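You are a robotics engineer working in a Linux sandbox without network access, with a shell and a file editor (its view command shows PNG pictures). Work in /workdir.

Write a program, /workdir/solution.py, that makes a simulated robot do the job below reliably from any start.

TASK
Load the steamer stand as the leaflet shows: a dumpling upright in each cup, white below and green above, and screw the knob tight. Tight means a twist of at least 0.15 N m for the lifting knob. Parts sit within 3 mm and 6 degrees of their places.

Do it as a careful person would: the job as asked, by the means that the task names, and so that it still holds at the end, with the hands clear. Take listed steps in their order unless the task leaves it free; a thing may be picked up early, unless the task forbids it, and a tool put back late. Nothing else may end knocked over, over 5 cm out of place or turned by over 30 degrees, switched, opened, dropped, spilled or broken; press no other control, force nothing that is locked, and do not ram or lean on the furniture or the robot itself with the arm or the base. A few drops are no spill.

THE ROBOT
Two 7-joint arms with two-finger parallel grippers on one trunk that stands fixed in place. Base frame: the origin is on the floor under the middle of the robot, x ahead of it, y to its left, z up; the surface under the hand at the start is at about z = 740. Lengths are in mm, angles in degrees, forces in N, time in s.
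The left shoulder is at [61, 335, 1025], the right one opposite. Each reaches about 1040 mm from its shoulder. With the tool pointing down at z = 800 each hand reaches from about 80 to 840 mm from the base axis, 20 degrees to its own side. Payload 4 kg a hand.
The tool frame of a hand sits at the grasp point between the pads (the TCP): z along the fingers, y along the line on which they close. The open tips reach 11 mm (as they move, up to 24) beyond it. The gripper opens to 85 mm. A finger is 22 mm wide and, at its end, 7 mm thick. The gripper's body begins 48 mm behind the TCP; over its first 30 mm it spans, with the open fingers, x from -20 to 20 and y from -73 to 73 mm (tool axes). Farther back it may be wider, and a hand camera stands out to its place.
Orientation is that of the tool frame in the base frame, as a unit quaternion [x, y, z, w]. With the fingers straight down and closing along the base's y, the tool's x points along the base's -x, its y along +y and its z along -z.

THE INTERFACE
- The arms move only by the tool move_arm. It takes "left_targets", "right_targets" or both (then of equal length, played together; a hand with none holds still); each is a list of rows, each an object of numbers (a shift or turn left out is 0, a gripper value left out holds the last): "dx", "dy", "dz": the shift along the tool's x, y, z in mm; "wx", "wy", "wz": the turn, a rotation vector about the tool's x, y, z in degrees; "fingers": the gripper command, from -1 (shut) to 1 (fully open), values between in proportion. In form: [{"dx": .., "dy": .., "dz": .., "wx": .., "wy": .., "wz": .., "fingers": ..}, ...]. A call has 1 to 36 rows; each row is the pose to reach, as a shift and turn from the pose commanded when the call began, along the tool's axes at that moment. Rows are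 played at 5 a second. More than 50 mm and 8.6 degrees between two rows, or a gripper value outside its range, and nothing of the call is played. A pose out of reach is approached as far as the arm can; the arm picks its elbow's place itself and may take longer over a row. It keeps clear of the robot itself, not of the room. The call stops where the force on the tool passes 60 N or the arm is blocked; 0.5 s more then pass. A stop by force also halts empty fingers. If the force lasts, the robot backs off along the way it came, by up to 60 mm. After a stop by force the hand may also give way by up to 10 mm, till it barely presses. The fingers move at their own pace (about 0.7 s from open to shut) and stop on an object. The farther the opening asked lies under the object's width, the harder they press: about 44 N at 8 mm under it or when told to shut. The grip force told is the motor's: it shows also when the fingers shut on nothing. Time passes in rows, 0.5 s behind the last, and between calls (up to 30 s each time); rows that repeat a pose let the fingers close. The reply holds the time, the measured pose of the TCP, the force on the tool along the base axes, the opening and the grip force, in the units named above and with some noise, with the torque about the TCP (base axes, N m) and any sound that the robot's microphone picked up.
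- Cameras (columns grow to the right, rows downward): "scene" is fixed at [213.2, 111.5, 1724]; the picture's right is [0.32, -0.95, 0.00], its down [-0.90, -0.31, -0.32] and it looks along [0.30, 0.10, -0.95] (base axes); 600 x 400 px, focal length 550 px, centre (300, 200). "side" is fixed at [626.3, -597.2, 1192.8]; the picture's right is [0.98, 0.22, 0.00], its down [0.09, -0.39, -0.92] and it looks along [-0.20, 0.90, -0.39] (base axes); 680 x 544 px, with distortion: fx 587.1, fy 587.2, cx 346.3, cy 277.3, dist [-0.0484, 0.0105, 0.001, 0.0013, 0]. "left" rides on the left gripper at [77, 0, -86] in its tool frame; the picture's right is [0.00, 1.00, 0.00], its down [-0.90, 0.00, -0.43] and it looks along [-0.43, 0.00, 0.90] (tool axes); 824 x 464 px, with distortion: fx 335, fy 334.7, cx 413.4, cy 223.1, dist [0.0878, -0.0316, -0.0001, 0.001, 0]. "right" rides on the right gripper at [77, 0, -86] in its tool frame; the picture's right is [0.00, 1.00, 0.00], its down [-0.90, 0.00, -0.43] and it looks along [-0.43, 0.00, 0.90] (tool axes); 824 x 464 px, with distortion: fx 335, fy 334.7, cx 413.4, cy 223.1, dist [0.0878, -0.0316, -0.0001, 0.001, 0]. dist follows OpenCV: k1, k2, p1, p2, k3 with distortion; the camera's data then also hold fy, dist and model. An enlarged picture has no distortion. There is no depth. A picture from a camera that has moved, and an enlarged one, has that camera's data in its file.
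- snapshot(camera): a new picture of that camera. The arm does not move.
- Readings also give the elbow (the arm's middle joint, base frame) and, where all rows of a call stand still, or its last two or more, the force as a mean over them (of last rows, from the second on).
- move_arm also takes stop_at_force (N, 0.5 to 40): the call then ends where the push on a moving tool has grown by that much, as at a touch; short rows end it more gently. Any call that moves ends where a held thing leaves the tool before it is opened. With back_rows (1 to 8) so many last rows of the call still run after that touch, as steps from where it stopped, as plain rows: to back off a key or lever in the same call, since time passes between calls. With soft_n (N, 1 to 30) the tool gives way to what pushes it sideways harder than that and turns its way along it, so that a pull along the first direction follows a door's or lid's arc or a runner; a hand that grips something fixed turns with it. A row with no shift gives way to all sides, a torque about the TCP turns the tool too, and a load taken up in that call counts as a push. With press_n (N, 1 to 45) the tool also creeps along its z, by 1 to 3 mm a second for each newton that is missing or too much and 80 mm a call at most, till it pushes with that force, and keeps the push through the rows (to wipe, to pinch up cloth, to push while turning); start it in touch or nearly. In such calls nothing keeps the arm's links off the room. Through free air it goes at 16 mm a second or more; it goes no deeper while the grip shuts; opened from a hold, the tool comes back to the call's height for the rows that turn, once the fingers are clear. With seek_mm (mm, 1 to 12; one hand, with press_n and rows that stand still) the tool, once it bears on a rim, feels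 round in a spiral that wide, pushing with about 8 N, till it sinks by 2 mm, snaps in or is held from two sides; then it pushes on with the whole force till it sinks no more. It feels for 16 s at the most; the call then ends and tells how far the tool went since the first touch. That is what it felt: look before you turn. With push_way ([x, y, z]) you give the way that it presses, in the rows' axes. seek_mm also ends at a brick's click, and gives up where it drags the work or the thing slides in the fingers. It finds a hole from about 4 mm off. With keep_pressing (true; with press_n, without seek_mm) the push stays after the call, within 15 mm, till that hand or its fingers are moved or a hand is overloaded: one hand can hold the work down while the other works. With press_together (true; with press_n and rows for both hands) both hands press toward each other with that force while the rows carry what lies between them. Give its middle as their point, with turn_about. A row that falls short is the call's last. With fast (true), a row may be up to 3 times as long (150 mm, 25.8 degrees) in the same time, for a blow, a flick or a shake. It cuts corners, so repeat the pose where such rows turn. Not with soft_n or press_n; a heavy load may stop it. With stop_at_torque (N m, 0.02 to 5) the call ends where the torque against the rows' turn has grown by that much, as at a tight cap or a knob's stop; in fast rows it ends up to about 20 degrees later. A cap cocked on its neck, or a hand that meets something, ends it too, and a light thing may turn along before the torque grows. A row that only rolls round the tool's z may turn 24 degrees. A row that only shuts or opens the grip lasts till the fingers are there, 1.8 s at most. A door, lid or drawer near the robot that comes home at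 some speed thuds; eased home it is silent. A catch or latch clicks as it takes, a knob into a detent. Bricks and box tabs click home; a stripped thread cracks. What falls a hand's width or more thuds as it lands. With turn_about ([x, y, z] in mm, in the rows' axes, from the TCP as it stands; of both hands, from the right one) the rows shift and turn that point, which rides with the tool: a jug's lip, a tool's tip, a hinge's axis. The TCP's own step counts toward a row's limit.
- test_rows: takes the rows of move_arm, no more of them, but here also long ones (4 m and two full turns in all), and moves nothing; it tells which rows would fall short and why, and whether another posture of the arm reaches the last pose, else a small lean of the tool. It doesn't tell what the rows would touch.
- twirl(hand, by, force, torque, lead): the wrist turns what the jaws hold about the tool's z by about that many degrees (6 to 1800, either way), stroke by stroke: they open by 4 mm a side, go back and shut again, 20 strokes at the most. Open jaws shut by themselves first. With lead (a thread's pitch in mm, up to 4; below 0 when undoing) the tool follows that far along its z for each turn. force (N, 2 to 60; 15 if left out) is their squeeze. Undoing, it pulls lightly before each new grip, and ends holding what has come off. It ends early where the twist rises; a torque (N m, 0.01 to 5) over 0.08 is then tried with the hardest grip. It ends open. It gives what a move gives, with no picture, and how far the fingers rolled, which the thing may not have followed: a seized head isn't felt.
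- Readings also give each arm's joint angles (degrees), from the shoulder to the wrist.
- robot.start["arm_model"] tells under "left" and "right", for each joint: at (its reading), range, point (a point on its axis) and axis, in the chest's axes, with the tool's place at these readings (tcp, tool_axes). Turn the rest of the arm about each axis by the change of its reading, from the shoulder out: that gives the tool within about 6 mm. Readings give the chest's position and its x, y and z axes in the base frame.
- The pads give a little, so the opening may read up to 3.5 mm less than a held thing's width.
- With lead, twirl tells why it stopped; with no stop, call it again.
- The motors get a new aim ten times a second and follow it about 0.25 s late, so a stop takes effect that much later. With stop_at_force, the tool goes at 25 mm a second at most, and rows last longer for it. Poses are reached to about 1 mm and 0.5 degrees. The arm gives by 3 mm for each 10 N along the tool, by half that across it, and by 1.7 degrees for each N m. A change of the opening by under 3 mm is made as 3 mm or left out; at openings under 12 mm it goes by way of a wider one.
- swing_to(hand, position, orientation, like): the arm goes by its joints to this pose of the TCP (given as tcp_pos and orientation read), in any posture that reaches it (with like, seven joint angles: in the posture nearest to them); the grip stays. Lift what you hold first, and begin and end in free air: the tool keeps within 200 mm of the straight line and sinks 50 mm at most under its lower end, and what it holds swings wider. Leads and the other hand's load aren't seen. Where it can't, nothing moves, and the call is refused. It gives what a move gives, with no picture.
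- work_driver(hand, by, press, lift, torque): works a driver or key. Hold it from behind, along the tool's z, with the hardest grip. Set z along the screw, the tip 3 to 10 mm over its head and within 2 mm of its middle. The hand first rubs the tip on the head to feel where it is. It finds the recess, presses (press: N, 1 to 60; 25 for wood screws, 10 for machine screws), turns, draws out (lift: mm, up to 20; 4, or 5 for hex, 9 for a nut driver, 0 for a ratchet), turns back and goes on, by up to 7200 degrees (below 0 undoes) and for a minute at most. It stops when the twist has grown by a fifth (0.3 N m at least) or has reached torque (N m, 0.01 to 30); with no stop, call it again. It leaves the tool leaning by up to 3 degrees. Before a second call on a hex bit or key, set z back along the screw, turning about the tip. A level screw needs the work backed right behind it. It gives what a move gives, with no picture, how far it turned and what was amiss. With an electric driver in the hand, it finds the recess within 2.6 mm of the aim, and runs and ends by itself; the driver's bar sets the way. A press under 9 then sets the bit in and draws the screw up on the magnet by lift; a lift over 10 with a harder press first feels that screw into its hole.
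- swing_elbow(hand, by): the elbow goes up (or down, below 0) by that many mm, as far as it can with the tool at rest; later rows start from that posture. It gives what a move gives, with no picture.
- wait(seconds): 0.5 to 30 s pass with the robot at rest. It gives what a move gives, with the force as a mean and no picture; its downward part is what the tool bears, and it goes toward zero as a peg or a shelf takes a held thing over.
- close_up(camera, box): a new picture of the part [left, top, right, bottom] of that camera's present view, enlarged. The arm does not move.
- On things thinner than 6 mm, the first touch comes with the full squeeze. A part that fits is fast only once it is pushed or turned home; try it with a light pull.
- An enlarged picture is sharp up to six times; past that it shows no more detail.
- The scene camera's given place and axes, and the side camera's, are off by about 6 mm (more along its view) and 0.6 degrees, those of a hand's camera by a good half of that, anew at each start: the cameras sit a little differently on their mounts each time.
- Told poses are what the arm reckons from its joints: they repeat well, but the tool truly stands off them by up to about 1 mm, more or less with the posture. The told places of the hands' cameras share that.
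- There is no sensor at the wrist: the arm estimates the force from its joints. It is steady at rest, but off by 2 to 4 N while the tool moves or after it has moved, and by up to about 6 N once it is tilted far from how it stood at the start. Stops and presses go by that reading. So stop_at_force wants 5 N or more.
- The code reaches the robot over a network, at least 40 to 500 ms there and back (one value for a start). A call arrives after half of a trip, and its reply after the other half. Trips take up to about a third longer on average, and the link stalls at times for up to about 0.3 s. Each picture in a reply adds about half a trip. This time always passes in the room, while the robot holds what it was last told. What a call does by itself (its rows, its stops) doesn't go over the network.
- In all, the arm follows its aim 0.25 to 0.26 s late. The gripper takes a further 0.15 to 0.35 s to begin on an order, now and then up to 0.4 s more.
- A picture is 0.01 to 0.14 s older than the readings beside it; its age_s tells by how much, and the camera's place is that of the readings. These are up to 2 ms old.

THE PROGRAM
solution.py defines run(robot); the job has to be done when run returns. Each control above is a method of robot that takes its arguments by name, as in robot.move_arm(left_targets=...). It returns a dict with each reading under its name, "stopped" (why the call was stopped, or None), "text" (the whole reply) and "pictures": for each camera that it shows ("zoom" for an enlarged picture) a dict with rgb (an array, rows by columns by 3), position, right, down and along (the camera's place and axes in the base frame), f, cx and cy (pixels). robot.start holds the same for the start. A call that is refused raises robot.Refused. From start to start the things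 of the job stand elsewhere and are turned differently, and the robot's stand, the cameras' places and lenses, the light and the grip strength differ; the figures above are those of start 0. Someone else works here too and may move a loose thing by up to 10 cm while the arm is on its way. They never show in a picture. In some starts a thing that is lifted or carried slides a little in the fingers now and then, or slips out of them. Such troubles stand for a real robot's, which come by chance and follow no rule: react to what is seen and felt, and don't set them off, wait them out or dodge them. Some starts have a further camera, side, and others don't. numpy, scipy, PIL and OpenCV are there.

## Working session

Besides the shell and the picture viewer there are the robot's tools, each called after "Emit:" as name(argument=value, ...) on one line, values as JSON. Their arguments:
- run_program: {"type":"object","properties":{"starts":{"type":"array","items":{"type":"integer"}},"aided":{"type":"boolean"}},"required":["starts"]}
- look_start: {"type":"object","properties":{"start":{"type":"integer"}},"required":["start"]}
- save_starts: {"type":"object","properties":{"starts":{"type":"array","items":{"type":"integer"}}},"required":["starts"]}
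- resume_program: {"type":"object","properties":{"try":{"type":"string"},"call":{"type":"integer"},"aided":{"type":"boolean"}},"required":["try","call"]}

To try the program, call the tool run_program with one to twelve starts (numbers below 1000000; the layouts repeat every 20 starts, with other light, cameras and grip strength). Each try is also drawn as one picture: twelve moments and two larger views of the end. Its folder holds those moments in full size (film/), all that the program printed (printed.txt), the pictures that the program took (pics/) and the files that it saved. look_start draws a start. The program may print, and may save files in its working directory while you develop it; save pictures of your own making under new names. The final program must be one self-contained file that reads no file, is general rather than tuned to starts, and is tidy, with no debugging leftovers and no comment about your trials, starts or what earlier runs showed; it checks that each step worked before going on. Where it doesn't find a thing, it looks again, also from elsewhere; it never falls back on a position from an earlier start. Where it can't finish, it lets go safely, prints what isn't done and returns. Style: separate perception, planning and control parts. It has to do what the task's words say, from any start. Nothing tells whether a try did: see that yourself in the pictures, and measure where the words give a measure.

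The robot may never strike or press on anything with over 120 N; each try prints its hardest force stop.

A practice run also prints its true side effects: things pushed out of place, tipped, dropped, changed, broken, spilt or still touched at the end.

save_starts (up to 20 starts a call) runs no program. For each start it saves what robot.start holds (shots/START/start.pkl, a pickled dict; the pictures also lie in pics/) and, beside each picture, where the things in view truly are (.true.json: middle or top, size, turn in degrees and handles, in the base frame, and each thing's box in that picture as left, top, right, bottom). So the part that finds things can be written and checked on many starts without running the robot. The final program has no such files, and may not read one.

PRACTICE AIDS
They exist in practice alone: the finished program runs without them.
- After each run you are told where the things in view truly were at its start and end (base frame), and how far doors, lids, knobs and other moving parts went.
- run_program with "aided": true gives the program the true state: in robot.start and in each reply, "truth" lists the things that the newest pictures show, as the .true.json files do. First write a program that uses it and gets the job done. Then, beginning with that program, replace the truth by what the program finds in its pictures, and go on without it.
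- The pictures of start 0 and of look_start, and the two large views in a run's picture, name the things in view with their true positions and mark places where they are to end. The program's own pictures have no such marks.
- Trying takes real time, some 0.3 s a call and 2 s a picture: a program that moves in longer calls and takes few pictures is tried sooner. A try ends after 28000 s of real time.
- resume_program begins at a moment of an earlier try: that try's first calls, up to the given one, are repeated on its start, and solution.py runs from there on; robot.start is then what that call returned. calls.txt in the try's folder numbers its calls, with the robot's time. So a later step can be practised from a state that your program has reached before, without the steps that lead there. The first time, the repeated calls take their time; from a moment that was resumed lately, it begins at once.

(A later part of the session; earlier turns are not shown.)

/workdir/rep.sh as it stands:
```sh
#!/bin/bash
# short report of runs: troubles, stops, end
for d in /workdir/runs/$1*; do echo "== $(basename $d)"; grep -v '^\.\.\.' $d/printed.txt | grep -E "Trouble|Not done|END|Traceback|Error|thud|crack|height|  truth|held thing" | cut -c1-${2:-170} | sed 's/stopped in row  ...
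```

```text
                                                                                                                                                                                                                                                                                                                                                                                                                                                                                                                                                                                                                                                                                                                                                                                                                                                                                                                                                                                                                                                                                                                                                                                                                                                                                                                                                                                                                                                                                                                                                                                                                                                                                                                                                                                                                                                                                                                                                                                                                                                                                                                                                                                                                                                                                                                                                                                                                                                                                   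                                                                                                               .

start 10: the program ran to its end; ended at 1130 s after 529 calls; force stops 0; side effects: st white broken; st green broken; picture: runs/023_start10/film.png
truly, at the start (base frame, mm): steamer stand middle [435.0, 165.0, 793.0], turned -90.0 degrees; short sleeve middle [297.0, 269.0, 758.0], turned -96.0 degrees; steamer plate middle [327.0, 425.0, 751.0], turned 70.0 degrees; white potato dumpling middle [484.0, 439.0, 763.0], turned -90.0 degrees; white potato dumpling middle [484.0, 383.0, 763.0], turned -53.0 degrees; white potato dumpling middle [484.0, 327.0, 763.0], turned -16.0 degrees; white potato dumpling middle [484.0, 271.0, 763.0], turned 21.0 degrees; long sleeve middle [291.0, 212.0, 765.0], turned -96.0 degrees; steamer plate middle [329.0, -62.0, 751.0], turned -101.0 degrees; green potato dumpling middle [484.0, 59.0, 763.0], turned -90.0 degrees; green potato dumpling middle [484.0, 3.0, 763.0], turned -53.0 degrees; green potato dumpling middle [484.0, -53.0, 763.0], turned -16.0 degrees; green potato dumpling middle [484.0, -109.0, 763.0], turned 21.0 degrees; lifting knob middle [284.0, 154.0, 773.0], turned -96.0 degrees; green dumpling board middle [484.0, -25.0, 744.0], turned -90.0 degrees; three well tin middle [310.0, -265.0, 764.0], turned -90.0 degrees
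truly, at the end (base frame, mm): steamer stand middle [435.0, 165.0, 793.0], turned -90.0 degrees; short sleeve middle [435.0, 165.0, 762.0], turned -4.0 degrees; steamer plate middle [435.0, 165.0, 783.0], turned 90.0 degrees; white potato dumpling middle [468.0, 199.0, 790.0], turned 49.0 degrees; white potato dumpling middle [401.0, 131.0, 790.0], turned -62.0 degrees; white potato dumpling middle [401.0, 199.0, 790.0], turned 1.0 degrees; white potato dumpling middle [471.0, 131.0, 790.0], turned -95.0 degrees; long sleeve middle [435.0, 166.0, 802.0], turned -36.0 degrees; steamer plate middle [435.0, 166.0, 830.0], turned -90.0 degrees; green potato dumpling middle [469.0, 132.0, 837.0], turned -75.0 degrees; green potato dumpling middle [402.0, 200.0, 837.0], turned -37.0 degrees; green potato dumpling middle [401.0, 132.0, 837.0], turned 90.0 degrees; green potato dumpling middle [469.0, 199.0, 837.0], turned 111.0 degrees; lifting knob middle [435.0, 165.0, 857.0], turned -117.0 degrees; peg board middle [290.0, 211.0, 750.0], turned -96.0 degrees; steamer stand leaflet middle [637.0, 170.0, 873.0], turned -89.0 degrees
                                                                                                                                                                                                                                                                                                                                                                                                                                                                                                                                                                                                                                                                                                                                                                                                                                                                                                                                                                                                                                                                                                                                                                                                                                                                                                  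                                                                                                                                                                                                                                                                                                                                                                                                                                                                                                                                                                                                                                                                                                                                                                                                                                                                                                                                                                                                                                                                                                                                                                                                                                                                                                .
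```

```bash
cd /workdir; ./rep.sh 023 200 | grep -v "truth sh\[[0-9,]*\]$"
```

```text
== 023_start1
     #366 height knob 2 [502.7 264.9 830.7] err [-0.3 -0.1 -1.3] tilt 0.1/0
END 366 942.9 tight True rolled 2169.0 elbow 452.8 371.9 wall 612.0 cpu 27
== 023_start10
   #84 t=179.0 move_arm stop: LEFT | None | tcp [485.3, 270.9, 777.3] w 35.4 f 0.4 F [0.5, 0.6, 0.7]
Trouble: the fingers missed the white dumpling.
        truth wh[484,439,763,0] wh[484,383,763,0] wh[484,327,763,0] wh[485,271,763,0]
Trouble: the fingers missed the white dumpling.
        truth wh[486,435,763,0] wh[489,379,763,0] wh[492,323,763,0] wh[486,273,763,0]
   #214 t=421.2 move_arm stop: LEFT | None | tcp [486.4, 434.3, 776.6] w 34.3 f 0.6 F [-0.4, -0.2, 0.2]
   #303 t=567.0 move_arm stop: LEFT | None | tcp [483.9, 3.4, 776.9] w 34.7 f 1.1 F [0.8, 0.3, 1.2]
Trouble: the fingers missed the green dumpling.
        truth gr[469,131,837,0] gr[402,200,837,0] gr[485,-53,763,0] gr[484,-109,763,0]
   #356 t=647.7 move_arm stop: LEFT | None | tcp [481.7, -49.7, 771.4] w 32.6 f 1.8 F [1.5, -0.3, 1.1]
Trouble: the green dumpling sits off its place.
   #413 t=738.6 move_arm stop: LEFT | None | tcp [483.0, -108.5, 778.2] w 34.3 f 0.0 F [-0.6, 1.0, 0.8]
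Trouble: the fingers missed the green dumpling.
        truth gr[469,132,837,0] gr[402,200,837,0] gr[401,132,837,0] gr[482,-108,763,0]
     #529 height knob 2 [434.8 164.9 829.8] err [-0.1 -0.2 -2.2] tilt 0.2/0
END 529 1130.2 tight True rolled 2170.0 elbow 400.9 326.0 wall 513.0 cpu 63
== 023_start2
     #376 height knob 2 [442.4 217.2 830.6] err [-0.5  0.2 -1.4] tilt 0.3/0
END 376 951.9 tight True rolled 2169.0 elbow 438.0 346.0 wall 561.0 cpu 31
== 023_start3
     #373 height knob 2 [506.5 166.8 831.1] err [ 0.5  0.5 -0.9] tilt 0.6/0
END 373 857.3 tight True rolled 2169.0 elbow 376.0 325.9 wall 513.0 cpu 28
== 023_start5
   #83 t=195.6 move_arm stop: LEFT | None | tcp [483.4, 270.8, 777.0] w 34.5 f 0.3 F [0.6, -0.3, 1.3]
   #108 t=242.8 move_arm stop: LEFT | None | tcp [483.5, 326.9, 777.8] w 34.1 f 0.2 F [0.9, 0.0, 1.2]
   #154 t=335.9 move_arm stop: LEFT | None | tcp [482.9, 439.4, 777.5] w 42.8 f 1.8 F [0.2, -1.0, 1.7]
   #175 t=391.6 move_arm stop: LEFT | thud | tcp [250.3, 177.6, 912.8] w 0.0 f 32.6 F [0.9, 0.4, 0.4]
Trouble: the long sleeve slipped out of the fingers.
        truth lo[301,155,750,90]
Trouble: no long sleeve is to be seen.
        truth lo[301,155,750,90]
Trouble: no long sleeve is to be seen.
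        truth lo[301,155,750,90]
Trouble: no long sleeve is to be seen.
        truth lo[301,155,750,90]
Trouble: no long sleeve is to be seen.
        truth lo[301,155,750,90]
Trouble: no long sleeve is to be seen.
Not done: the step would not work.
END 236 510.8 tight False rolled 0 elbow 401.2 0 wall 513.0 cpu 60
== 023_start6
     #372 height knob 2 [488.3 165.1 831.6] err [ 0.2  0.2 -0.4] tilt 0.1/0
END 372 884.3 tight True rolled 2169.0 elbow 386.1 326.9 wall 510.0 cpu 30
== 023_start7
     #373 height knob 2 [564.3 265.9 830.4] err [-0.7  0.8 -1.6] tilt 0.1/0
END 373 919.5 tight True rolled 2169.0 elbow 434.0 368.8 wall 612.0 cpu 28
== 023_start9
   #89 t=177.9 move_arm stop: LEFT | None | tcp [564.4, 299.0, 777.6] w 35.1 f 1.1 F [-0.3, 0.7, 1.1]
   #139 t=266.6 move_arm stop: LEFT | None | tcp [576.0, 412.5, 777.7] w 36.8 f 6.6 F [-1.1, 0.3, 1.6]
   #165 t=319.6 move_arm stop: LEFT | None | tcp [581.2, 463.0, 777.4] w 34.8 f 1.3 F [-0.1, -1.0, -0.2]
Trouble: the plate sits askew in the fingers.
   #251 t=472.1 move_arm stop: LEFT | None | tcp [583.8, 60.7, 777.8] w 37.1 f 1.1 F [-0.2, 0.7, 1.1]
   #300 t=545.0 move_arm stop: LEFT | None | tcp [583.5, -50.4, 776.7] w 34.8 f 0.1 F [-0.3, 1.5, 1.7]
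   #329 t=606.2 move_arm stop: LEFT | None | tcp [580.9, -104.7, 777.3] w 34.8 f 0.8 F [0.3, 1.6, 1.0]
Trouble: the knob sits off its place.
Trouble: the knob sits off its place.
Trouble: the knob sits off its place.
Trouble: the knob sits off its place.
     #539 height knob 2 [526.8 178.1 830.9] err [-2.3  1.1 -1.1] tilt 0.2/0
END 539 1157.9 tight True rolled 2169.0 elbow 379.9 332.8 wall 513.0 cpu 37
```

```bash
cd /workdir; for r in 023_start5 023_start10; do echo == $r; grep -v '^ *\.$' runs/$r/printed.txt | grep -E "dumpling|stop|Trouble" | grep -v "truth" | sed 's/stopped in row \([0-9]*\) (left hand): the held thing left the tool[^|]*/LEFT\1 /; s/ dumpling//; s/sight<locate//' | cut -c1-150 | head -${N:-34}; done
```

```text
== 023_start5
     #76 standing white  s=0.88 err [-1.   0.2  0. ] tilt 0.0/0
     #78 standing white  s=0.74 err [-0.7  0.4  0. ] tilt 0.0/0
   #83 t=195.6 move_arm stop: LEFT2 | None | tcp [483.4, 270.8, 777.0] w 34.5 f 0.3 F [0.6, -0.3, 1.3]
     #87 held white s=0.78 w=34.5 f=0.9 slid [-0.5  0.   0. ] 0.0 err [-0.2 -0.3  0.1] tilt 0.3/0
     #90 held white s=0.60 w=34.5 f=1.0 slid [-0.5  0.   0. ] 0.0 err [-1.   0.8  0.3] tilt 0.2/0
The white is in place.
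     #99 standing white  s=0.88 err [-0.8  0.1  0. ] tilt 0.0/0
     #102 standing white  s=0.76 err [-0.2 -0.   0. ] tilt 0.0/0
   #108 t=242.8 move_arm stop: LEFT2 | None | tcp [483.5, 326.9, 777.8] w 34.1 f 0.2 F [0.9, 0.0, 1.2]
     #112 held white s=0.74 w=34.1 f=1.4 slid [0. 0. 0.] 0.0 err [-0.5 -0.   1. ] tilt 0.0/0
     #115 held white s=0.64 w=34.1 f=0.8 slid [1. 0. 0.] 0.0 err [ 0.3 -1.5  1.4] tilt 0.3/0
The white is in place.
     #124 standing white  s=0.88 err [-0.9 -0.3  0. ] tilt 0.0/0
     #127 standing white  s=0.76 err [-0.7  0.4  0. ] tilt 0.0/0
     #135 held white s=0.75 w=33.5 f=4.2 slid [0. 0. 0.] 0.0 err [-0.2  0.4  0.8] tilt 0.0/0
     #138 held white s=0.55 w=33.5 f=4.0 slid [0. 0. 0.] 0.0 err [-0.1  0.1  1.3] tilt 0.0/0
The white is in place.
     #147 standing white  s=0.88 err [-0.8 -0.   0. ] tilt 0.0/0
     #149 standing white  s=0.77 err [-0.4 -0.4  0. ] tilt 0.0/0
   #154 t=335.9 move_arm stop: LEFT2 | None | tcp [482.9, 439.4, 777.5] w 42.8 f 1.8 F [0.2, -1.0, 1.7]
     #158 held white s=0.74 w=35.2 f=2.3 slid [0.5 0.  0. ] 0.0 err [-0.5 -0.7  1.4] tilt 0.5/0
     #161 held white s=0.60 w=35.2 f=2.4 slid [0. 0. 0.] 0.0 err [-0.1  0.4  0.8] tilt 0.1/1
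The white is in place.
   #175 t=391.6 move_arm stop: LEFT14 | thud | tcp [250.3, 177.6, 912.8] w 0.0 f 32.6 F [0.9, 0.4, 0.4]
Trouble: the long sleeve slipped out of the fingers.
Trouble: no long sleeve is to be seen.
Trouble: no long sleeve is to be seen.
Trouble: no long sleeve is to be seen.
Trouble: no long sleeve is to be seen.
Trouble: no long sleeve is to be seen.
== 023_start10
     #77 standing white  s=0.85 err [ 0.3 -0.1  0.1] tilt 0.0/0
     #79 standing white  s=0.77 err [0.4 0.1 0.1] tilt 0.0/0
   #84 t=179.0 move_arm stop: LEFT2 | None | tcp [485.3, 270.9, 777.3] w 35.4 f 0.4 F [0.5, 0.6, 0.7]
Trouble: the fingers missed the white.
     #105 standing white  s=0.70 err [-1.6 -2.9 -7.9] tilt 0.0/0
     #107 standing white  s=0.70 err [-1.6 -2.8 -7.9] tilt 0.0/0
     #110 standing white  s=0.66 err [-1.6 -4.  -7.9] tilt 0.0/0
Trouble: the fingers missed the white.
     #136 standing white  s=0.69 err [-1.7 -2.9 -7.9] tilt 0.0/0
     #138 standing white  s=0.70 err [-1.5 -2.6 -7.9] tilt 0.0/0
     #141 standing white  s=0.67 err [-1.8 -4.  -7.9] tilt 0.0/0
     #149 held white s=0.47 w=32.3 f=2.6 slid [ 2.5 -0.  -0. ] 0.0 err [-1.2 -2.  -5.5] tilt 0.2/0
     #152 held white s=0.49 w=32.3 f=2.9 slid [ 2.  0. -0.] 0.0 err [-2.1  1.9 -5.7] tilt 0.1/0
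The white is in place.
     #161 standing white  s=0.86 err [ 0.5 -0.2  0.1] tilt 0.0/0
     #164 standing white  s=0.75 err [ 0.1 -0.8  0.1] tilt 0.0/0
     #172 held white s=0.59 w=34.7 f=2.1 slid [-0.5 -0.  -0. ] 0.0 err [0.2 0.7 0.9] tilt 0.2/0
     #175 held white s=0.57 w=34.7 f=2.2 slid [0. 0. 0.] 0.0 err [ 0.2 -0.3  0.5] tilt 0.1/0
The white is in place.
     #184 standing white  s=0.86 err [ 0.1 -0.6  0.1] tilt 0.0/0
     #187 standing white  s=0.75 err [ 0.4 -0.5  0.1] tilt 0.0/0
     #195 held white s=0.72 w=34.0 f=2.9 slid [ 0.5 -0.   0. ] 0.0 err [0.8 0.5 0.9] tilt 0.0/0
     #198 held white s=0.55 w=34.0 f=3.4 slid [0.5 0.  0. ] 0.0 err [0.8 0.  0.8] tilt 0.4/0
The white is in place.
     #207 standing white  s=0.86 err [0.  0.4 0.1] tilt 0.0/0
     #209 standing white  s=0.77 err [-0.3  0.   0.1] tilt 0.0/0
   #214 t=421.2 move_arm stop: LEFT2 | None | tcp [486.4, 434.3, 776.6] w 34.3 f 0.6 F [-0.4, -0.2, 0.2]
     #218 held white s=0.60 w=34.0 f=0.4 slid [-0.5  0.  -0. ] 0.0 err [ 0.1 -0.1  0.1] tilt 0.0/0
     #221 held white s=0.48 w=34.0 f=1.4 slid [-2.  0. -0.] 0.0 err [-0.7 -1.2 -0.3] tilt 0.0/0
The white is in place.
   #242 t=479.0 move_arm stop: stopped in row 24 (left hand): the force on the tool changed by as muc | None | tcp [434.9, 165.8, 828.4] w 19.7 f 34.5
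   #253 t=496.6 move_arm stop: stopped in row 25 (left hand): the force on the tool changed by as muc | None | tcp [260.8, -108.2, 774.2] w 15.0 f 0.1
     #273 standing green  s=0.81 err [ 0.2 -0.   0.1] tilt 0.0/0
     #275 standing green  s=0.75 err [-0.4 -0.8  0.1] tilt 0.0/0
```

```bash
cd /workdir && sed -n '76,90p' runs/023_start5/calls.txt; sed -n '76,90p' runs/023_start10/calls.txt; for r in runs/023_start*; do echo $r $(grep -m1 "held short" $r/printed.txt | cut -c1-60) $(grep "held white\|held green" $r/printed.txt | grep -o "f=[0-9.]*" | cut -c3- | tr '\n' ' '); done
```

```text
76 180.8 s close_up
77 186.8 s move_arm
78 187.1 s close_up
79 189.1 s move_arm
80 190.4 s wait
81 192.1 s move_arm
82 193.4 s wait
83 195.6 s move_arm
84 196.8 s move_arm
85 198.1 s wait
86 201.7 s move_arm
87 202.0 s close_up
88 207.5 s swing_to
89 207.8 s snapshot
90 208.4 s close_up
76 166.3 s swing_to
77 166.3 s close_up
78 171.9 s move_arm
79 172.0 s close_up
80 173.4 s move_arm
81 174.5 s wait
82 176.0 s move_arm
83 177.2 s wait
84 179.0 s move_arm
85 180.0 s move_arm
86 181.1 s wait
87 182.5 s move_arm
88 183.6 s wait
89 186.8 s move_arm
90 188.4 s move_arm
runs/023_start1 #36 held short sleeve s=0.90 w=19.6 f=34.8 slid [-0.1 2.3 2.7 2.3 2.3 3.0 3.0 3.4 3.7 3.3 2.9 3.3 2.5 2.8 2.2 3.1 3.6
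runs/023_start10 #41 held short sleeve s=0.71 w=19.7 f=35.4 slid [0.2 0. 2.6 2.9 2.1 2.2 2.9 3.4 0.4 1.4 3.7 3.9 1.2 1.2 1.9 1.8 1.0 1.5 0.6 0.1
runs/023_start2 #39 held short sleeve s=0.78 w=19.8 f=25.5 slid [ 0.3 - 1.8 1.1 1.1 1.3 1.4 2.1 2.3 1.8 2.5 2.3 2.2 1.7 1.4 1.6 2.4 2.5
runs/023_start3 #39 held short sleeve s=0.79 w=19.9 f=45.1 slid [0.2 0. 3.7 3.3 2.2 2.2 2.8 2.7 2.6 3.2 1.6 1.8 2.6 3.1 2.5 2.5 2.8 3.5
runs/023_start5 #40 held short sleeve s=0.88 w=20.0 f=40.6 slid [ 0.2 - 0.9 1.0 1.4 0.8 4.2 4.0 2.3 2.4
runs/023_start6 #40 held short sleeve s=0.79 w=20.0 f=36.3 slid [-0.5 2.7 2.5 2.0 1.9 2.3 2.5 2.0 1.8 2.9 2.6 2.6 2.4 2.2 2.4 2.0 2.5
runs/023_start7 #37 held short sleeve s=0.76 w=19.6 f=40.8 slid [-0.6 - 2.2 2.2 2.4 2.7 3.0 2.7 2.3 2.6 3.4 3.3 3.8 3.3 3.2 2.7 2.1 1.9
runs/023_start9 #39 held short sleeve s=0.77 w=19.1 f=34.5 slid [ 0.3 - 1.3 0.9 4.1 4.7 4.1 3.9 1.6 1.3 2.2 1.6 4.7 4.4 1.1 1.4 1.3 1.7
```

```bash
cd /workdir && cat > solution.py <<'EOF'
import numpy as np
def run(robot):
    c=lambda w:w/42.5-1
    def g(w):
        t0=robot.wait(seconds=.5)['time_s']; r=robot.move_arm(left_targets=[{'fingers':c(w)}]*2); r2=robot.wait(seconds=.5)
        return f"{w}:{r['time_s']-t0:.1f}s {r['left_width']}/{r['left_grasp_force']}>{r2['left_width']}/{r2['left_grasp_force']}{'S' if r['stopped'] else ''}"
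    def trace(w):
        t0=robot.wait(seconds=.5)['time_s']; r=robot.move_arm(left_targets=[{'dx':0.01,'dz':0.3,'fingers':c(w)}]); out=[r]
        for i in range(5): out.append(robot.close_up(camera='left',box=[0,0,40,40]))
        print('trace',w,' '.join(f"{o.get('time_s',0)-t0:.2f}:{o.get('left_width')}/{o.get('left_grasp_force')}" for o in out))
    for P in [(43,39.7,36.4)]*8+[(36.4,)]*4+[(42.1,38.8,35.5)]*8+[(41,37.6,34.2)]*8:
        print(' | '.join(g(w) for w in P)); g(49)
    robot.move_arm(left_targets=[{'dz':-20*k} for k in (1,2,3,3)])
    for w in (41,37.6,34.2,30.8,49,34): trace(w)
EOF
```

```text
(no output)
```

Emit:
resume_program(try="runs/023_start5", call=78)

```text
start 5: the program ran to its end; ended at 656 s after 355 calls; force stops 0; side effects: none; picture: runs/024_start5/film.png
truly, at the start (base frame, mm): steamer stand middle [408.0, 161.0, 793.0], turned 88.0 degrees; short sleeve middle [247.0, 234.0, 758.0], turned -89.0 degrees; steamer plate middle [323.0, 385.0, 751.0], turned 83.0 degrees; white potato dumpling middle [484.0, 439.0, 763.0], turned -90.0 degrees; white potato dumpling middle [484.0, 383.0, 763.0], turned -53.0 degrees; white potato dumpling middle [484.0, 327.0, 763.0], turned -16.0 degrees; white potato dumpling middle [484.0, 271.0, 763.0], turned 21.0 degrees; long sleeve middle [248.0, 176.0, 765.0], turned -89.0 degrees; steamer plate middle [322.0, -59.0, 751.0], turned -165.0 degrees; green potato dumpling middle [484.0, 59.0, 763.0], turned -90.0 degrees; green potato dumpling middle [484.0, 3.0, 763.0], turned -53.0 degrees; green potato dumpling middle [484.0, -53.0, 763.0], turned -16.0 degrees; green potato dumpling middle [484.0, -109.0, 763.0], turned 21.0 degrees; lifting knob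 middle [248.0, 118.0, 773.0], turned -89.0 degrees; green dumpling board middle [484.0, -25.0, 744.0], turned -90.0 degrees; white dumpling board middle [484.0, 355.0, 744.0], turned -90.0 degrees
truly, at the end (base frame, mm): steamer stand middle [408.0, 161.0, 793.0], turned 88.0 degrees; short sleeve middle [407.0, 160.0, 762.0], turned -73.0 degrees; steamer plate middle [407.0, 161.0, 783.0], turned 91.0 degrees; white potato dumpling middle [484.0, 439.0, 763.0], turned -90.0 degrees; white potato dumpling middle [484.0, 383.0, 763.0], turned -53.0 degrees; white potato dumpling middle [484.0, 327.0, 763.0], turned -16.0 degrees; white potato dumpling middle [484.0, 271.0, 763.0], turned 19.0 degrees; long sleeve middle [248.0, 176.0, 765.0], turned -89.0 degrees; steamer plate middle [322.0, -59.0, 751.0], turned -165.0 degrees; green potato dumpling middle [484.0, 59.0, 763.0], turned -90.0 degrees; green potato dumpling middle [484.0, 3.0, 763.0], turned -53.0 degrees; green potato dumpling middle [484.0, -53.0, 763.0], turned -16.0 degrees; green potato dumpling middle [484.0, -109.0, 763.0], turned 21.0 degrees; lifting knob middle [248.0, 118.0, 773.0], turned -89.0 degrees; white dumpling board middle [484.0, 355.0, 744.0], turned -90.0 degrees; steamer stand leaflet middle [640.0, 187.0, 873.0], turned -92.0 degrees
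1.7s 39.6/0.1>39.6/0.0 | 36.4:1.7s 36.8/1.2>36.8/0.5
43:1.7s 42.8/0.1>42.8/0.1 | 39.7:1.8s 39.6/0.2>39.6/0.1 | 36.4:1.2s 36.8/0.5>36.8/0.6
43:1.7s 42.8/0.0>42.8/0.0 | 39.7:1.3s 39.6/0.0>39.6/0.0 | 36.4:1.2s 36.8/0.5>36.8/0.7
43:1.7s 42.8/0.0>42.8/0.1 | 39.7:1.2s 40.0/0.1>40.0/0.2 | 36.4:1.8s 37.2/0.2>37.2/0.5
36.4:1.6s 36.4/0.3>36.4/0.7
36.4:1.6s 36.4/0.3>36.4/0.1
36.4:1.6s 36.8/1.1>36.8/0.6
36.4:1.6s 36.8/0.3>36.8/0.4
42.1:1.6s 42.8/0.1>42.8/0.0 | 38.8:1.7s 38.7/0.0>38.7/0.0 | 35.5:1.7s 34.5/2.0>34.5/2.1
42.1:1.6s 42.0/0.1>42.0/0.0 | 38.8:1.3s 39.3/0.0>39.3/0.1 | 35.5:1.2s 35.6/1.5>35.6/1.0
42.1:1.7s 42.4/0.2>42.4/0.1 | 38.8:1.2s 38.4/0.1>38.4/0.0 | 35.5:1.1s 36.0/1.1>36.0/0.9
42.1:1.6s 42.8/0.0>42.8/0.0 | 38.8:1.2s 38.7/0.0>38.7/0.0 | 35.5:1.9s 36.0/0.1>36.0/0.4S
42.1:1.6s 42.0/0.1>42.0/0.1 | 38.8:1.7s 39.3/0.1>39.3/0.1 | 35.5:1.8s 36.4/0.8>36.4/0.5
42.1:1.6s 42.4/0.0>42.4/0.0 | 38.8:1.2s 39.3/0.0>39.3/0.1 | 35.5:1.8s 35.6/1.3>35.6/0.2
42.1:1.6s 42.4/0.0>42.4/0.2 | 38.8:1.2s 38.4/0.1>38.4/0.1 | 35.5:1.7s 35.6/0.7>35.6/0.0
42.1:1.6s 42.4/0.1>42.4/0.1 | 38.8:1.2s 38.4/0.0>38.4/0.0 | 35.5:1.7s 36.0/0.5>35.6/0.6
41:1.7s 40.8/0.1>40.8/0.0 | 37.6:1.7s 37.6/0.0>37.6/0.1 | 34.2:1.2s 34.1/3.1>34.1/1.9
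41:1.6s 40.8/0.1>40.8/0.1 | 37.6:1.6s 37.6/0.1>37.6/0.0 | 34.2:1.2s 34.5/2.0>34.5/2.1
41:1.6s 41.2/0.0>41.2/0.1 | 37.6:1.1s 37.2/0.0>37.2/0.1 | 34.2:1.8s 34.8/1.6>34.8/1.5
41:1.4s 41.6/0.0>41.6/0.0 | 37.6:1.2s 37.6/0.1>37.6/0.0 | 34.2:1.2s 34.1/2.6>34.1/2.3
41:1.4s 40.8/0.0>40.8/0.0 | 37.6:1.3s 38.0/0.1>38.0/0.0 | 34.2:1.3s 34.5/1.2>34.5/1.5
41:1.6s 41.2/0.0>41.2/0.1 | 37.6:1.7s 37.2/0.0>37.2/0.0 | 34.2:1.7s 34.8/1.4>34.8/1.1
41:1.6s 40.4/0.0>40.4/0.2 | 37.6:1.8s 37.6/0.0>37.6/0.1 | 34.2:1.7s 33.5/2.0>33.5/2.4
41:1.5s 41.6/0.0>41.6/0.1 | 37.6:1.2s 37.6/0.1>37.6/0.2 | 34.2:1.7s 34.1/1.8>34.1/2.2
trace 41 1.40:40.8/0.1 -626.50:None/None -626.50:None/None -626.50:None/None -626.50:None/None -626.50:None/None
trace 37.6 1.60:37.6/0.0 -631.70:None/None -631.70:None/None -631.70:None/None -631.70:None/None -631.70:None/None
trace 34.2 1.60:33.5/0.1 -636.90:None/None -636.90:None/None -636.90:None/None -636.90:None/None -636.90:None/None
trace 30.8 1.50:30.8/0.1 -642.10:None/None -642.10:None/None -642.10:None/None -642.10:None/None -642.10:None/None
trace 49 1.40:48.8/0.1 -647.20:None/None -647.20:None/None -647.20:None/None -647.20:None/None -647.20:None/None
trace 34 1.40:33.5/0.2 -652.40:None/None -652.40:None/None -652.40:None/None -652.40:None/None -652.40:None/None
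```

```bash
cd /workdir && cat runs/024_start5/printed.txt | cut -c1-200
```

```text
43:1.6s 42.8/0.1>42.8/0.1 | 39.7:1.7s 40.0/0.1>40.0/0.1 | 36.4:1.7s 38.4/0.0>37.2/0.9
43:1.6s 43.2/0.0>43.2/0.1 | 39.7:1.2s 40.0/0.0>40.0/0.1 | 36.4:1.7s 36.4/0.2>36.4/0.3
43:1.7s 43.2/0.1>43.2/0.0 | 39.7:1.7s 40.4/0.1>40.4/0.1 | 36.4:1.7s 36.4/0.2>36.4/0.6
43:1.6s 43.2/0.1>43.2/0.1 | 39.7:1.2s 39.3/0.0>39.3/0.0 | 36.4:1.2s 36.4/0.6>36.8/0.4
43:1.7s 43.6/0.1>43.6/0.1 | 39.7:1.7s 39.6/0.1>39.6/0.0 | 36.4:1.7s 36.8/1.2>36.8/0.5
43:1.7s 42.8/0.1>42.8/0.1 | 39.7:1.8s 39.6/0.2>39.6/0.1 | 36.4:1.2s 36.8/0.5>36.8/0.6
43:1.7s 42.8/0.0>42.8/0.0 | 39.7:1.3s 39.6/0.0>39.6/0.0 | 36.4:1.2s 36.8/0.5>36.8/0.7
43:1.7s 42.8/0.0>42.8/0.1 | 39.7:1.2s 40.0/0.1>40.0/0.2 | 36.4:1.8s 37.2/0.2>37.2/0.5
36.4:1.6s 36.4/0.3>36.4/0.7
36.4:1.6s 36.4/0.3>36.4/0.1
36.4:1.6s 36.8/1.1>36.8/0.6
36.4:1.6s 36.8/0.3>36.8/0.4
42.1:1.6s 42.8/0.1>42.8/0.0 | 38.8:1.7s 38.7/0.0>38.7/0.0 | 35.5:1.7s 34.5/2.0>34.5/2.1
42.1:1.6s 42.0/0.1>42.0/0.0 | 38.8:1.3s 39.3/0.0>39.3/0.1 | 35.5:1.2s 35.6/1.5>35.6/1.0
42.1:1.7s 42.4/0.2>42.4/0.1 | 38.8:1.2s 38.4/0.1>38.4/0.0 | 35.5:1.1s 36.0/1.1>36.0/0.9
42.1:1.6s 42.8/0.0>42.8/0.0 | 38.8:1.2s 38.7/0.0>38.7/0.0 | 35.5:1.9s 36.0/0.1>36.0/0.4S
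42.1:1.6s 42.0/0.1>42.0/0.1 | 38.8:1.7s 39.3/0.1>39.3/0.1 | 35.5:1.8s 36.4/0.8>36.4/0.5
42.1:1.6s 42.4/0.0>42.4/0.0 | 38.8:1.2s 39.3/0.0>39.3/0.1 | 35.5:1.8s 35.6/1.3>35.6/0.2
42.1:1.6s 42.4/0.0>42.4/0.2 | 38.8:1.2s 38.4/0.1>38.4/0.1 | 35.5:1.7s 35.6/0.7>35.6/0.0
42.1:1.6s 42.4/0.1>42.4/0.1 | 38.8:1.2s 38.4/0.0>38.4/0.0 | 35.5:1.7s 36.0/0.5>35.6/0.6
41:1.7s 40.8/0.1>40.8/0.0 | 37.6:1.7s 37.6/0.0>37.6/0.1 | 34.2:1.2s 34.1/3.1>34.1/1.9
41:1.6s 40.8/0.1>40.8/0.1 | 37.6:1.6s 37.6/0.1>37.6/0.0 | 34.2:1.2s 34.5/2.0>34.5/2.1
41:1.6s 41.2/0.0>41.2/0.1 | 37.6:1.1s 37.2/0.0>37.2/0.1 | 34.2:1.8s 34.8/1.6>34.8/1.5
41:1.4s 41.6/0.0>41.6/0.0 | 37.6:1.2s 37.6/0.1>37.6/0.0 | 34.2:1.2s 34.1/2.6>34.1/2.3
41:1.4s 40.8/0.0>40.8/0.0 | 37.6:1.3s 38.0/0.1>38.0/0.0 | 34.2:1.3s 34.5/1.2>34.5/1.5
41:1.6s 41.2/0.0>41.2/0.1 | 37.6:1.7s 37.2/0.0>37.2/0.0 | 34.2:1.7s 34.8/1.4>34.8/1.1
41:1.6s 40.4/0.0>40.4/0.2 | 37.6:1.8s 37.6/0.0>37.6/0.1 | 34.2:1.7s 33.5/2.0>33.5/2.4
41:1.5s 41.6/0.0>41.6/0.1 | 37.6:1.2s 37.6/0.1>37.6/0.2 | 34.2:1.7s 34.1/1.8>34.1/2.2
trace 41 1.40:40.8/0.1 -626.50:None/None -626.50:None/None -626.50:None/None -626.50:None/None -626.50:None/None
trace 37.6 1.60:37.6/0.0 -631.70:None/None -631.70:None/None -631.70:None/None -631.70:None/None -631.70:None/None
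trace 34.2 1.60:33.5/0.1 -636.90:None/None -636.90:None/None -636.90:None/None -636.90:None/None -636.90:None/None
trace 30.8 1.50:30.8/0.1 -642.10:None/None -642.10:None/None -642.10:None/None -642.10:None/None -642.10:None/None
trace 49 1.40:48.8/0.1 -647.20:None/None -647.20:None/None -647.20:None/None -647.20:None/None -647.20:None/None
trace 34 1.40:33.5/0.2 -652.40:None/None -652.40:None/None -652.40:None/None -652.40:None/None -652.40:None/None
```

```bash
cd /workdir && ls && cat build.sh && wc -l src/* && cat src/a_model.py
```

```text
__pycache__
base_dev.py
build.sh
cache
cam_dev.py
ds.py
kin_dev.py
lib_dev.py
mont.py
pics
rep.sh
runs
shots
solution.py
src
start0
t1.py
t10.py
t11.py
t12.py
t13.py
t14.py
t15.py
t16.py
t17.py
t18.py
t19.py
t2.py
t20.py
t21.py
t22.py
t23.py
t24.py
t3.py
t4.py
t5.py
t6.py
t7.py
t8.py
t9.py
t9b.py
#!/bin/bash
cd /workdir/src
if [ "$1" = final ]; then cat a_*.py b*.py c_*.py d_*.py e_*.py > ../solution.py; else cat a_*.py b*.py c_*.py d_*.py e_*.py x_dev.py > ../solution.py; fi
cd .. && python -c "import solution" && wc -l solution.py
  226 src/a_model.py
  206 src/b1_view.py
  131 src/b2_outline.py
   30 src/b3_pleats.py
  195 src/b4_survey.py
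  273 src/c_plan.py
   98 src/d_control.py
  405 src/e_job.py
   58 src/x_dev.py
 1622 total
"""Load the dumpling steamer stand in the leaflet's order and tighten its knob.

The left arm does the work, guided by its hand camera. Lengths are in mm and
angles in degrees. A pose is a 4 x 4 matrix; a part's pose has its origin in the
middle of the part's underside and its z along the part's axis.
"""
import functools
import itertools
import math
from dataclasses import dataclass

import cv2
import numpy as np
from scipy import ndimage
from scipy.optimize import least_squares
from scipy.spatial import KDTree
from scipy.spatial.transform import Rotation

# =============================================================================
# Models of the parts and of the hand
# =============================================================================


@dataclass(frozen=True)
class Shape:
    """A round part: convex bodies as (height, radius) profiles, and sharp rings on its end faces."""
    bodies: tuple
    rings: tuple = ()


@dataclass(frozen=True, eq=False)
class Kind:
    """A sort of part, and how the fingers take it."""
    name: str
    shape: Shape
    radius: float
    height: float
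    pinch_height: float  # of the pinched spot over the part's underside
    pinch_depth: float   # of that spot behind the fingertips
    width: float         # opening that holds the part
    opening: float       # opening that clears the part


@dataclass(eq=False)
class Part:
    """A thing of some kind, where it was last seen."""
    kind: Kind
    pose: np.ndarray

    @property
    def middle(self):
        return carry(self.pose, self.kind.height / 2 * UP)


def tube(height):
    return Shape((((0, 10), (height, 10)),), ((height, 10), (height, 5.4), (0, 10), (0, 5.4)))


DISC = Shape((((8, 61.7),),))
DISH = Shape((((9, 83), (21, 84)),))
MUSHROOM = Shape((((0, 9), (15.5, 8.7), (29.5, 7.8)),
                  ((29.5, 7.8), (36.5, 15.9), (47, 15.8), (49, 14.1), (50, 13))))
PURSE = Shape((((0, 13), (3, 17.4), (6, 19.5), (9, 20), (12, 19.6), (15, 18.5), (18, 17), (21, 14.4),
                (25, 9.4), (30, 5)),))

STAND = Kind("stand", DISC, 62.0, 12.0, 0.0, 0.0, 0.0, 0.0)
PLATE = Kind("plate", DISH, 84.0, 21.0, 16.0, 5.5, 3.3, 15.0)
SHORT_SLEEVE = Kind("short sleeve", tube(21), 10.0, 21.0, 15.0, 6.0, 19.2, 31.0)
LONG_SLEEVE = Kind("long sleeve", tube(35), 10.0, 35.0, 27.0, 8.0, 19.2, 31.0)
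KNOB = Kind("knob", MUSHROOM, 16.0, 50.0, 42.5, 6.5, 31.8, 45.0)
WHITE = Kind("white dumpling", PURSE, 20.0, 30.0, 10.5, 4.0, 34.2, 49.0)
GREEN = Kind("green dumpling", PURSE, 20.0, 30.0, 10.5, 4.0, 34.2, 49.0)
SLEEVES = (SHORT_SLEEVE, LONG_SLEEVE)
DUMPLINGS = (WHITE, GREEN)
STEPS = (SHORT_SLEEVE, PLATE, *[WHITE] * 4, LONG_SLEEVE, PLATE, *[GREEN] * 4, KNOB)

PLACE_TOLERANCE, TURN_TOLERANCE = 3.0, 6.0
NOMINAL_TABLE = 740.0
BOARD_HEIGHT, CLUTTER_HEIGHT, LEAFLET_LEAN = 8.0, 55.0, 28.0
POST_RADIUS, POST_HEIGHT = 4.0, 106.0
RIM_RADIUS, FLOOR_HEIGHT, HUB_HEIGHT, CUP_HEIGHT = 82.7, 9.8, 12.0, 2.0
THREAD_PITCH, THREAD_LENGTH = 1.25, 7.3
BELLY = np.array([0.0, 0.0, 12.0])
PLEATED_TOP = ((26.8, 7.2), (25.6, 8.7), (24.3, 10.3), (22.8, 12.0), (21.3, 14.0))
CUPS = np.array([(34, 34, CUP_HEIGHT), (-34, -34, CUP_HEIGHT),
                 (34, -34, CUP_HEIGHT), (-34, 34, CUP_HEIGHT)], float)
VENTS = np.array([(a * c - b * s, a * s + b * c, FLOOR_HEIGHT)
                  for c, s in ((1, 0), (0, 1), (-1, 0), (0, -1))
                  for a, b in ((58, 0), (66, -7), (66, 7), (74, -14), (74, 0), (74, 14))], float)

UP = np.array([0.0, 0.0, 1.0])
LEVEL = np.eye(3)[:2]
TOOL_DOWN = np.diag([-1.0, 1.0, -1.0])
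FULL_OPENING = 85.0
CAMERA, GAZE = np.array([77.0, 0.0, -86.0]), np.array([-0.25, 0.0, 0.97])
WRIST_LENGTH = 310.0


def pose(position=(0, 0, 0), rotation=np.eye(3)):
    matrix = np.eye(4)
    matrix[:3, :3], matrix[:3, 3] = rotation, position
    return matrix


def carry(matrix, points):
    """Express points, given in a pose's own axes, in the pose's parent frame."""
    return np.asarray(points, float) @ matrix[:3, :3].T + matrix[:3, 3]


def shifted(matrix, shift):
    return pose(matrix[:3, 3] + shift, matrix[:3, :3])


def at_height(matrix, z):
    return shifted(matrix, (z - matrix[2, 3]) * UP)


def turn(vector):
    return Rotation.from_rotvec(vector, degrees=True).as_matrix()


def unit(vector):
    return vector / np.linalg.norm(vector, axis=-1, keepdims=True)


def heading(angle):
    return np.array([math.cos(math.radians(angle)), math.sin(math.radians(angle)), 0.0])


def bearing(vector):
    return math.degrees(math.atan2(vector[1], vector[0]))


def wrap(angle, period=360.0):
    return (angle + period / 2) % period - period / 2


def tilt(matrix):
    return math.degrees(math.acos(np.clip(matrix[2, 2], -1.0, 1.0)))


def levelling(axis):
    """The least rotation that brings an axis upright."""
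    return Rotation.align_vectors([UP], [axis])[0].as_matrix()


def apart(a, b):
    """Horizontal distance between two poses."""
    return float(np.linalg.norm(a[:2, 3] - b[:2, 3]))


def difference(a, b, axis_only=False):
    """The distance between two poses, and the angle between them or between their z axes."""
    change = np.linalg.inv(a) @ b
    angle = tilt(change) if axis_only else math.degrees(Rotation.from_matrix(change[:3, :3]).magnitude())
    return float(np.linalg.norm(change[:3, 3])), angle


def tool_pose(position, yaw, pitch=0.0, roll=0.0):
    """Fingers down; a positive pitch swings the hand camera over the fingertips."""
    lean = Rotation.from_euler("ZYX", [yaw, pitch, roll], degrees=True).as_matrix()
    return pose(position, lean @ TOOL_DOWN)


def tool_angles(tool):
    return Rotation.from_matrix(tool[:3, :3] @ TOOL_DOWN).as_euler("ZYX", degrees=True)


def tip_reach(opening):
    """How far the fingertips stand beyond the TCP; they swing on a linkage."""
    return math.sqrt(57.15 ** 2 - (opening / 2 - 5.0) ** 2) - 33.0


def hand_boxes(opening):
    """Boxes (x, y and z ranges in the tool frame) that together cover the hand."""
    tip, gap = tip_reach(opening), opening / 2
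    finger = [((-11, 11), (gap, gap + 7), (tip - 37, tip - 3)),
              ((-7, 7), (gap, gap + 7), (tip - 3, tip)),
              ((-8, 8), (gap + 7, gap + 13), (tip - 37, tip - 7)),
              ((-14, 14), (gap, gap + 18), (tip - 48, tip - 35)),
              ((-14, 14), (gap + 18, gap + 35), (tip - 62, tip - 40)),
              ((-18, 18), (30, 63 + gap / 4), (-80, tip - 62))]
    other = [(x, (-y[1], -y[0]), z) for x, y, z in finger]
    body = [((-20, 20), (-30, 30), (-95, -48)),
            ((-54, -30), (-17, 17), (-120, -78)),
            ((60, 98), (-13, 13), (-116, -80)),
            ((-38, 38), (-38, 38), (-135, -95)),
            ((-38, 80), (-43, 43), (-165, -135)),
            ((-48, 48), (-48, 48), (-240, -165)),
            ((-58, 58), (-58, 58), (-WRIST_LENGTH, -240))]
    return finger + other + body


class Linkage:
    """An arm's chain of joints."""

    def __init__(self, start, side):
        model, chest = start["arm_model"][side], np.array(start["chest position"])
        self.rest, self.limits = np.array(model["at"]), np.array(model["range"])
        self.points, self.axes = np.array(model["point"]) + chest, unit(np.array(model["axis"]))
        self.tool = pose(np.array(model["tcp"]) + chest, np.array(model["tool_axes"]).T)
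        self.shoulder = self.points[1]

    def forward(self, joints):
        """The tool's pose, and each joint's place."""
        link, points = np.eye(4), []
        for point, rotation in zip(self.points, turn(self.axes * (joints - self.rest)[:, None])):
            points.append(carry(link, point))
            link = link @ pose(point - rotation @ point, rotation)
        return link @ self.tool, np.array(points)

    def posture(self, tool):
        """The joints that bring the tool to a pose with the elbow at its highest; None if out of reach."""
        facing = bearing(tool[:3, 3] - WRIST_LENGTH * tool[:3, 2] - self.shoulder)
        joints = np.array([0.0, 30.0, 0.0, 90.0, 0.0, 60.0, 0.0])
        joints[0] = wrap(facing - bearing(self.forward(joints)[0][:3, 3] - self.shoulder)) * self.axes[0, 2]
        joints[6] = wrap(tool_angles(tool)[0] - tool_angles(self.forward(joints)[0])[0]) * np.sign(self.axes[6, 2])

        def misfit(joints):
            reached, points = self.forward(joints)
            twist = Rotation.from_matrix(reached[:3, :3] @ tool[:3, :3].T).as_rotvec(degrees=True)
            return np.r_[reached[:3, 3] - tool[:3, 3], 5.0 * twist, (points[3] - self.shoulder) @ heading(facing + 90)]

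        low, high = self.limits.T + [[2.0], [-2.0]]
        solution = least_squares(misfit, np.clip(joints, low + 1, high - 1), bounds=(low, high), max_nfev=30)
        return solution.x if np.abs(solution.fun[:6]).max() < 2.0 else None
```

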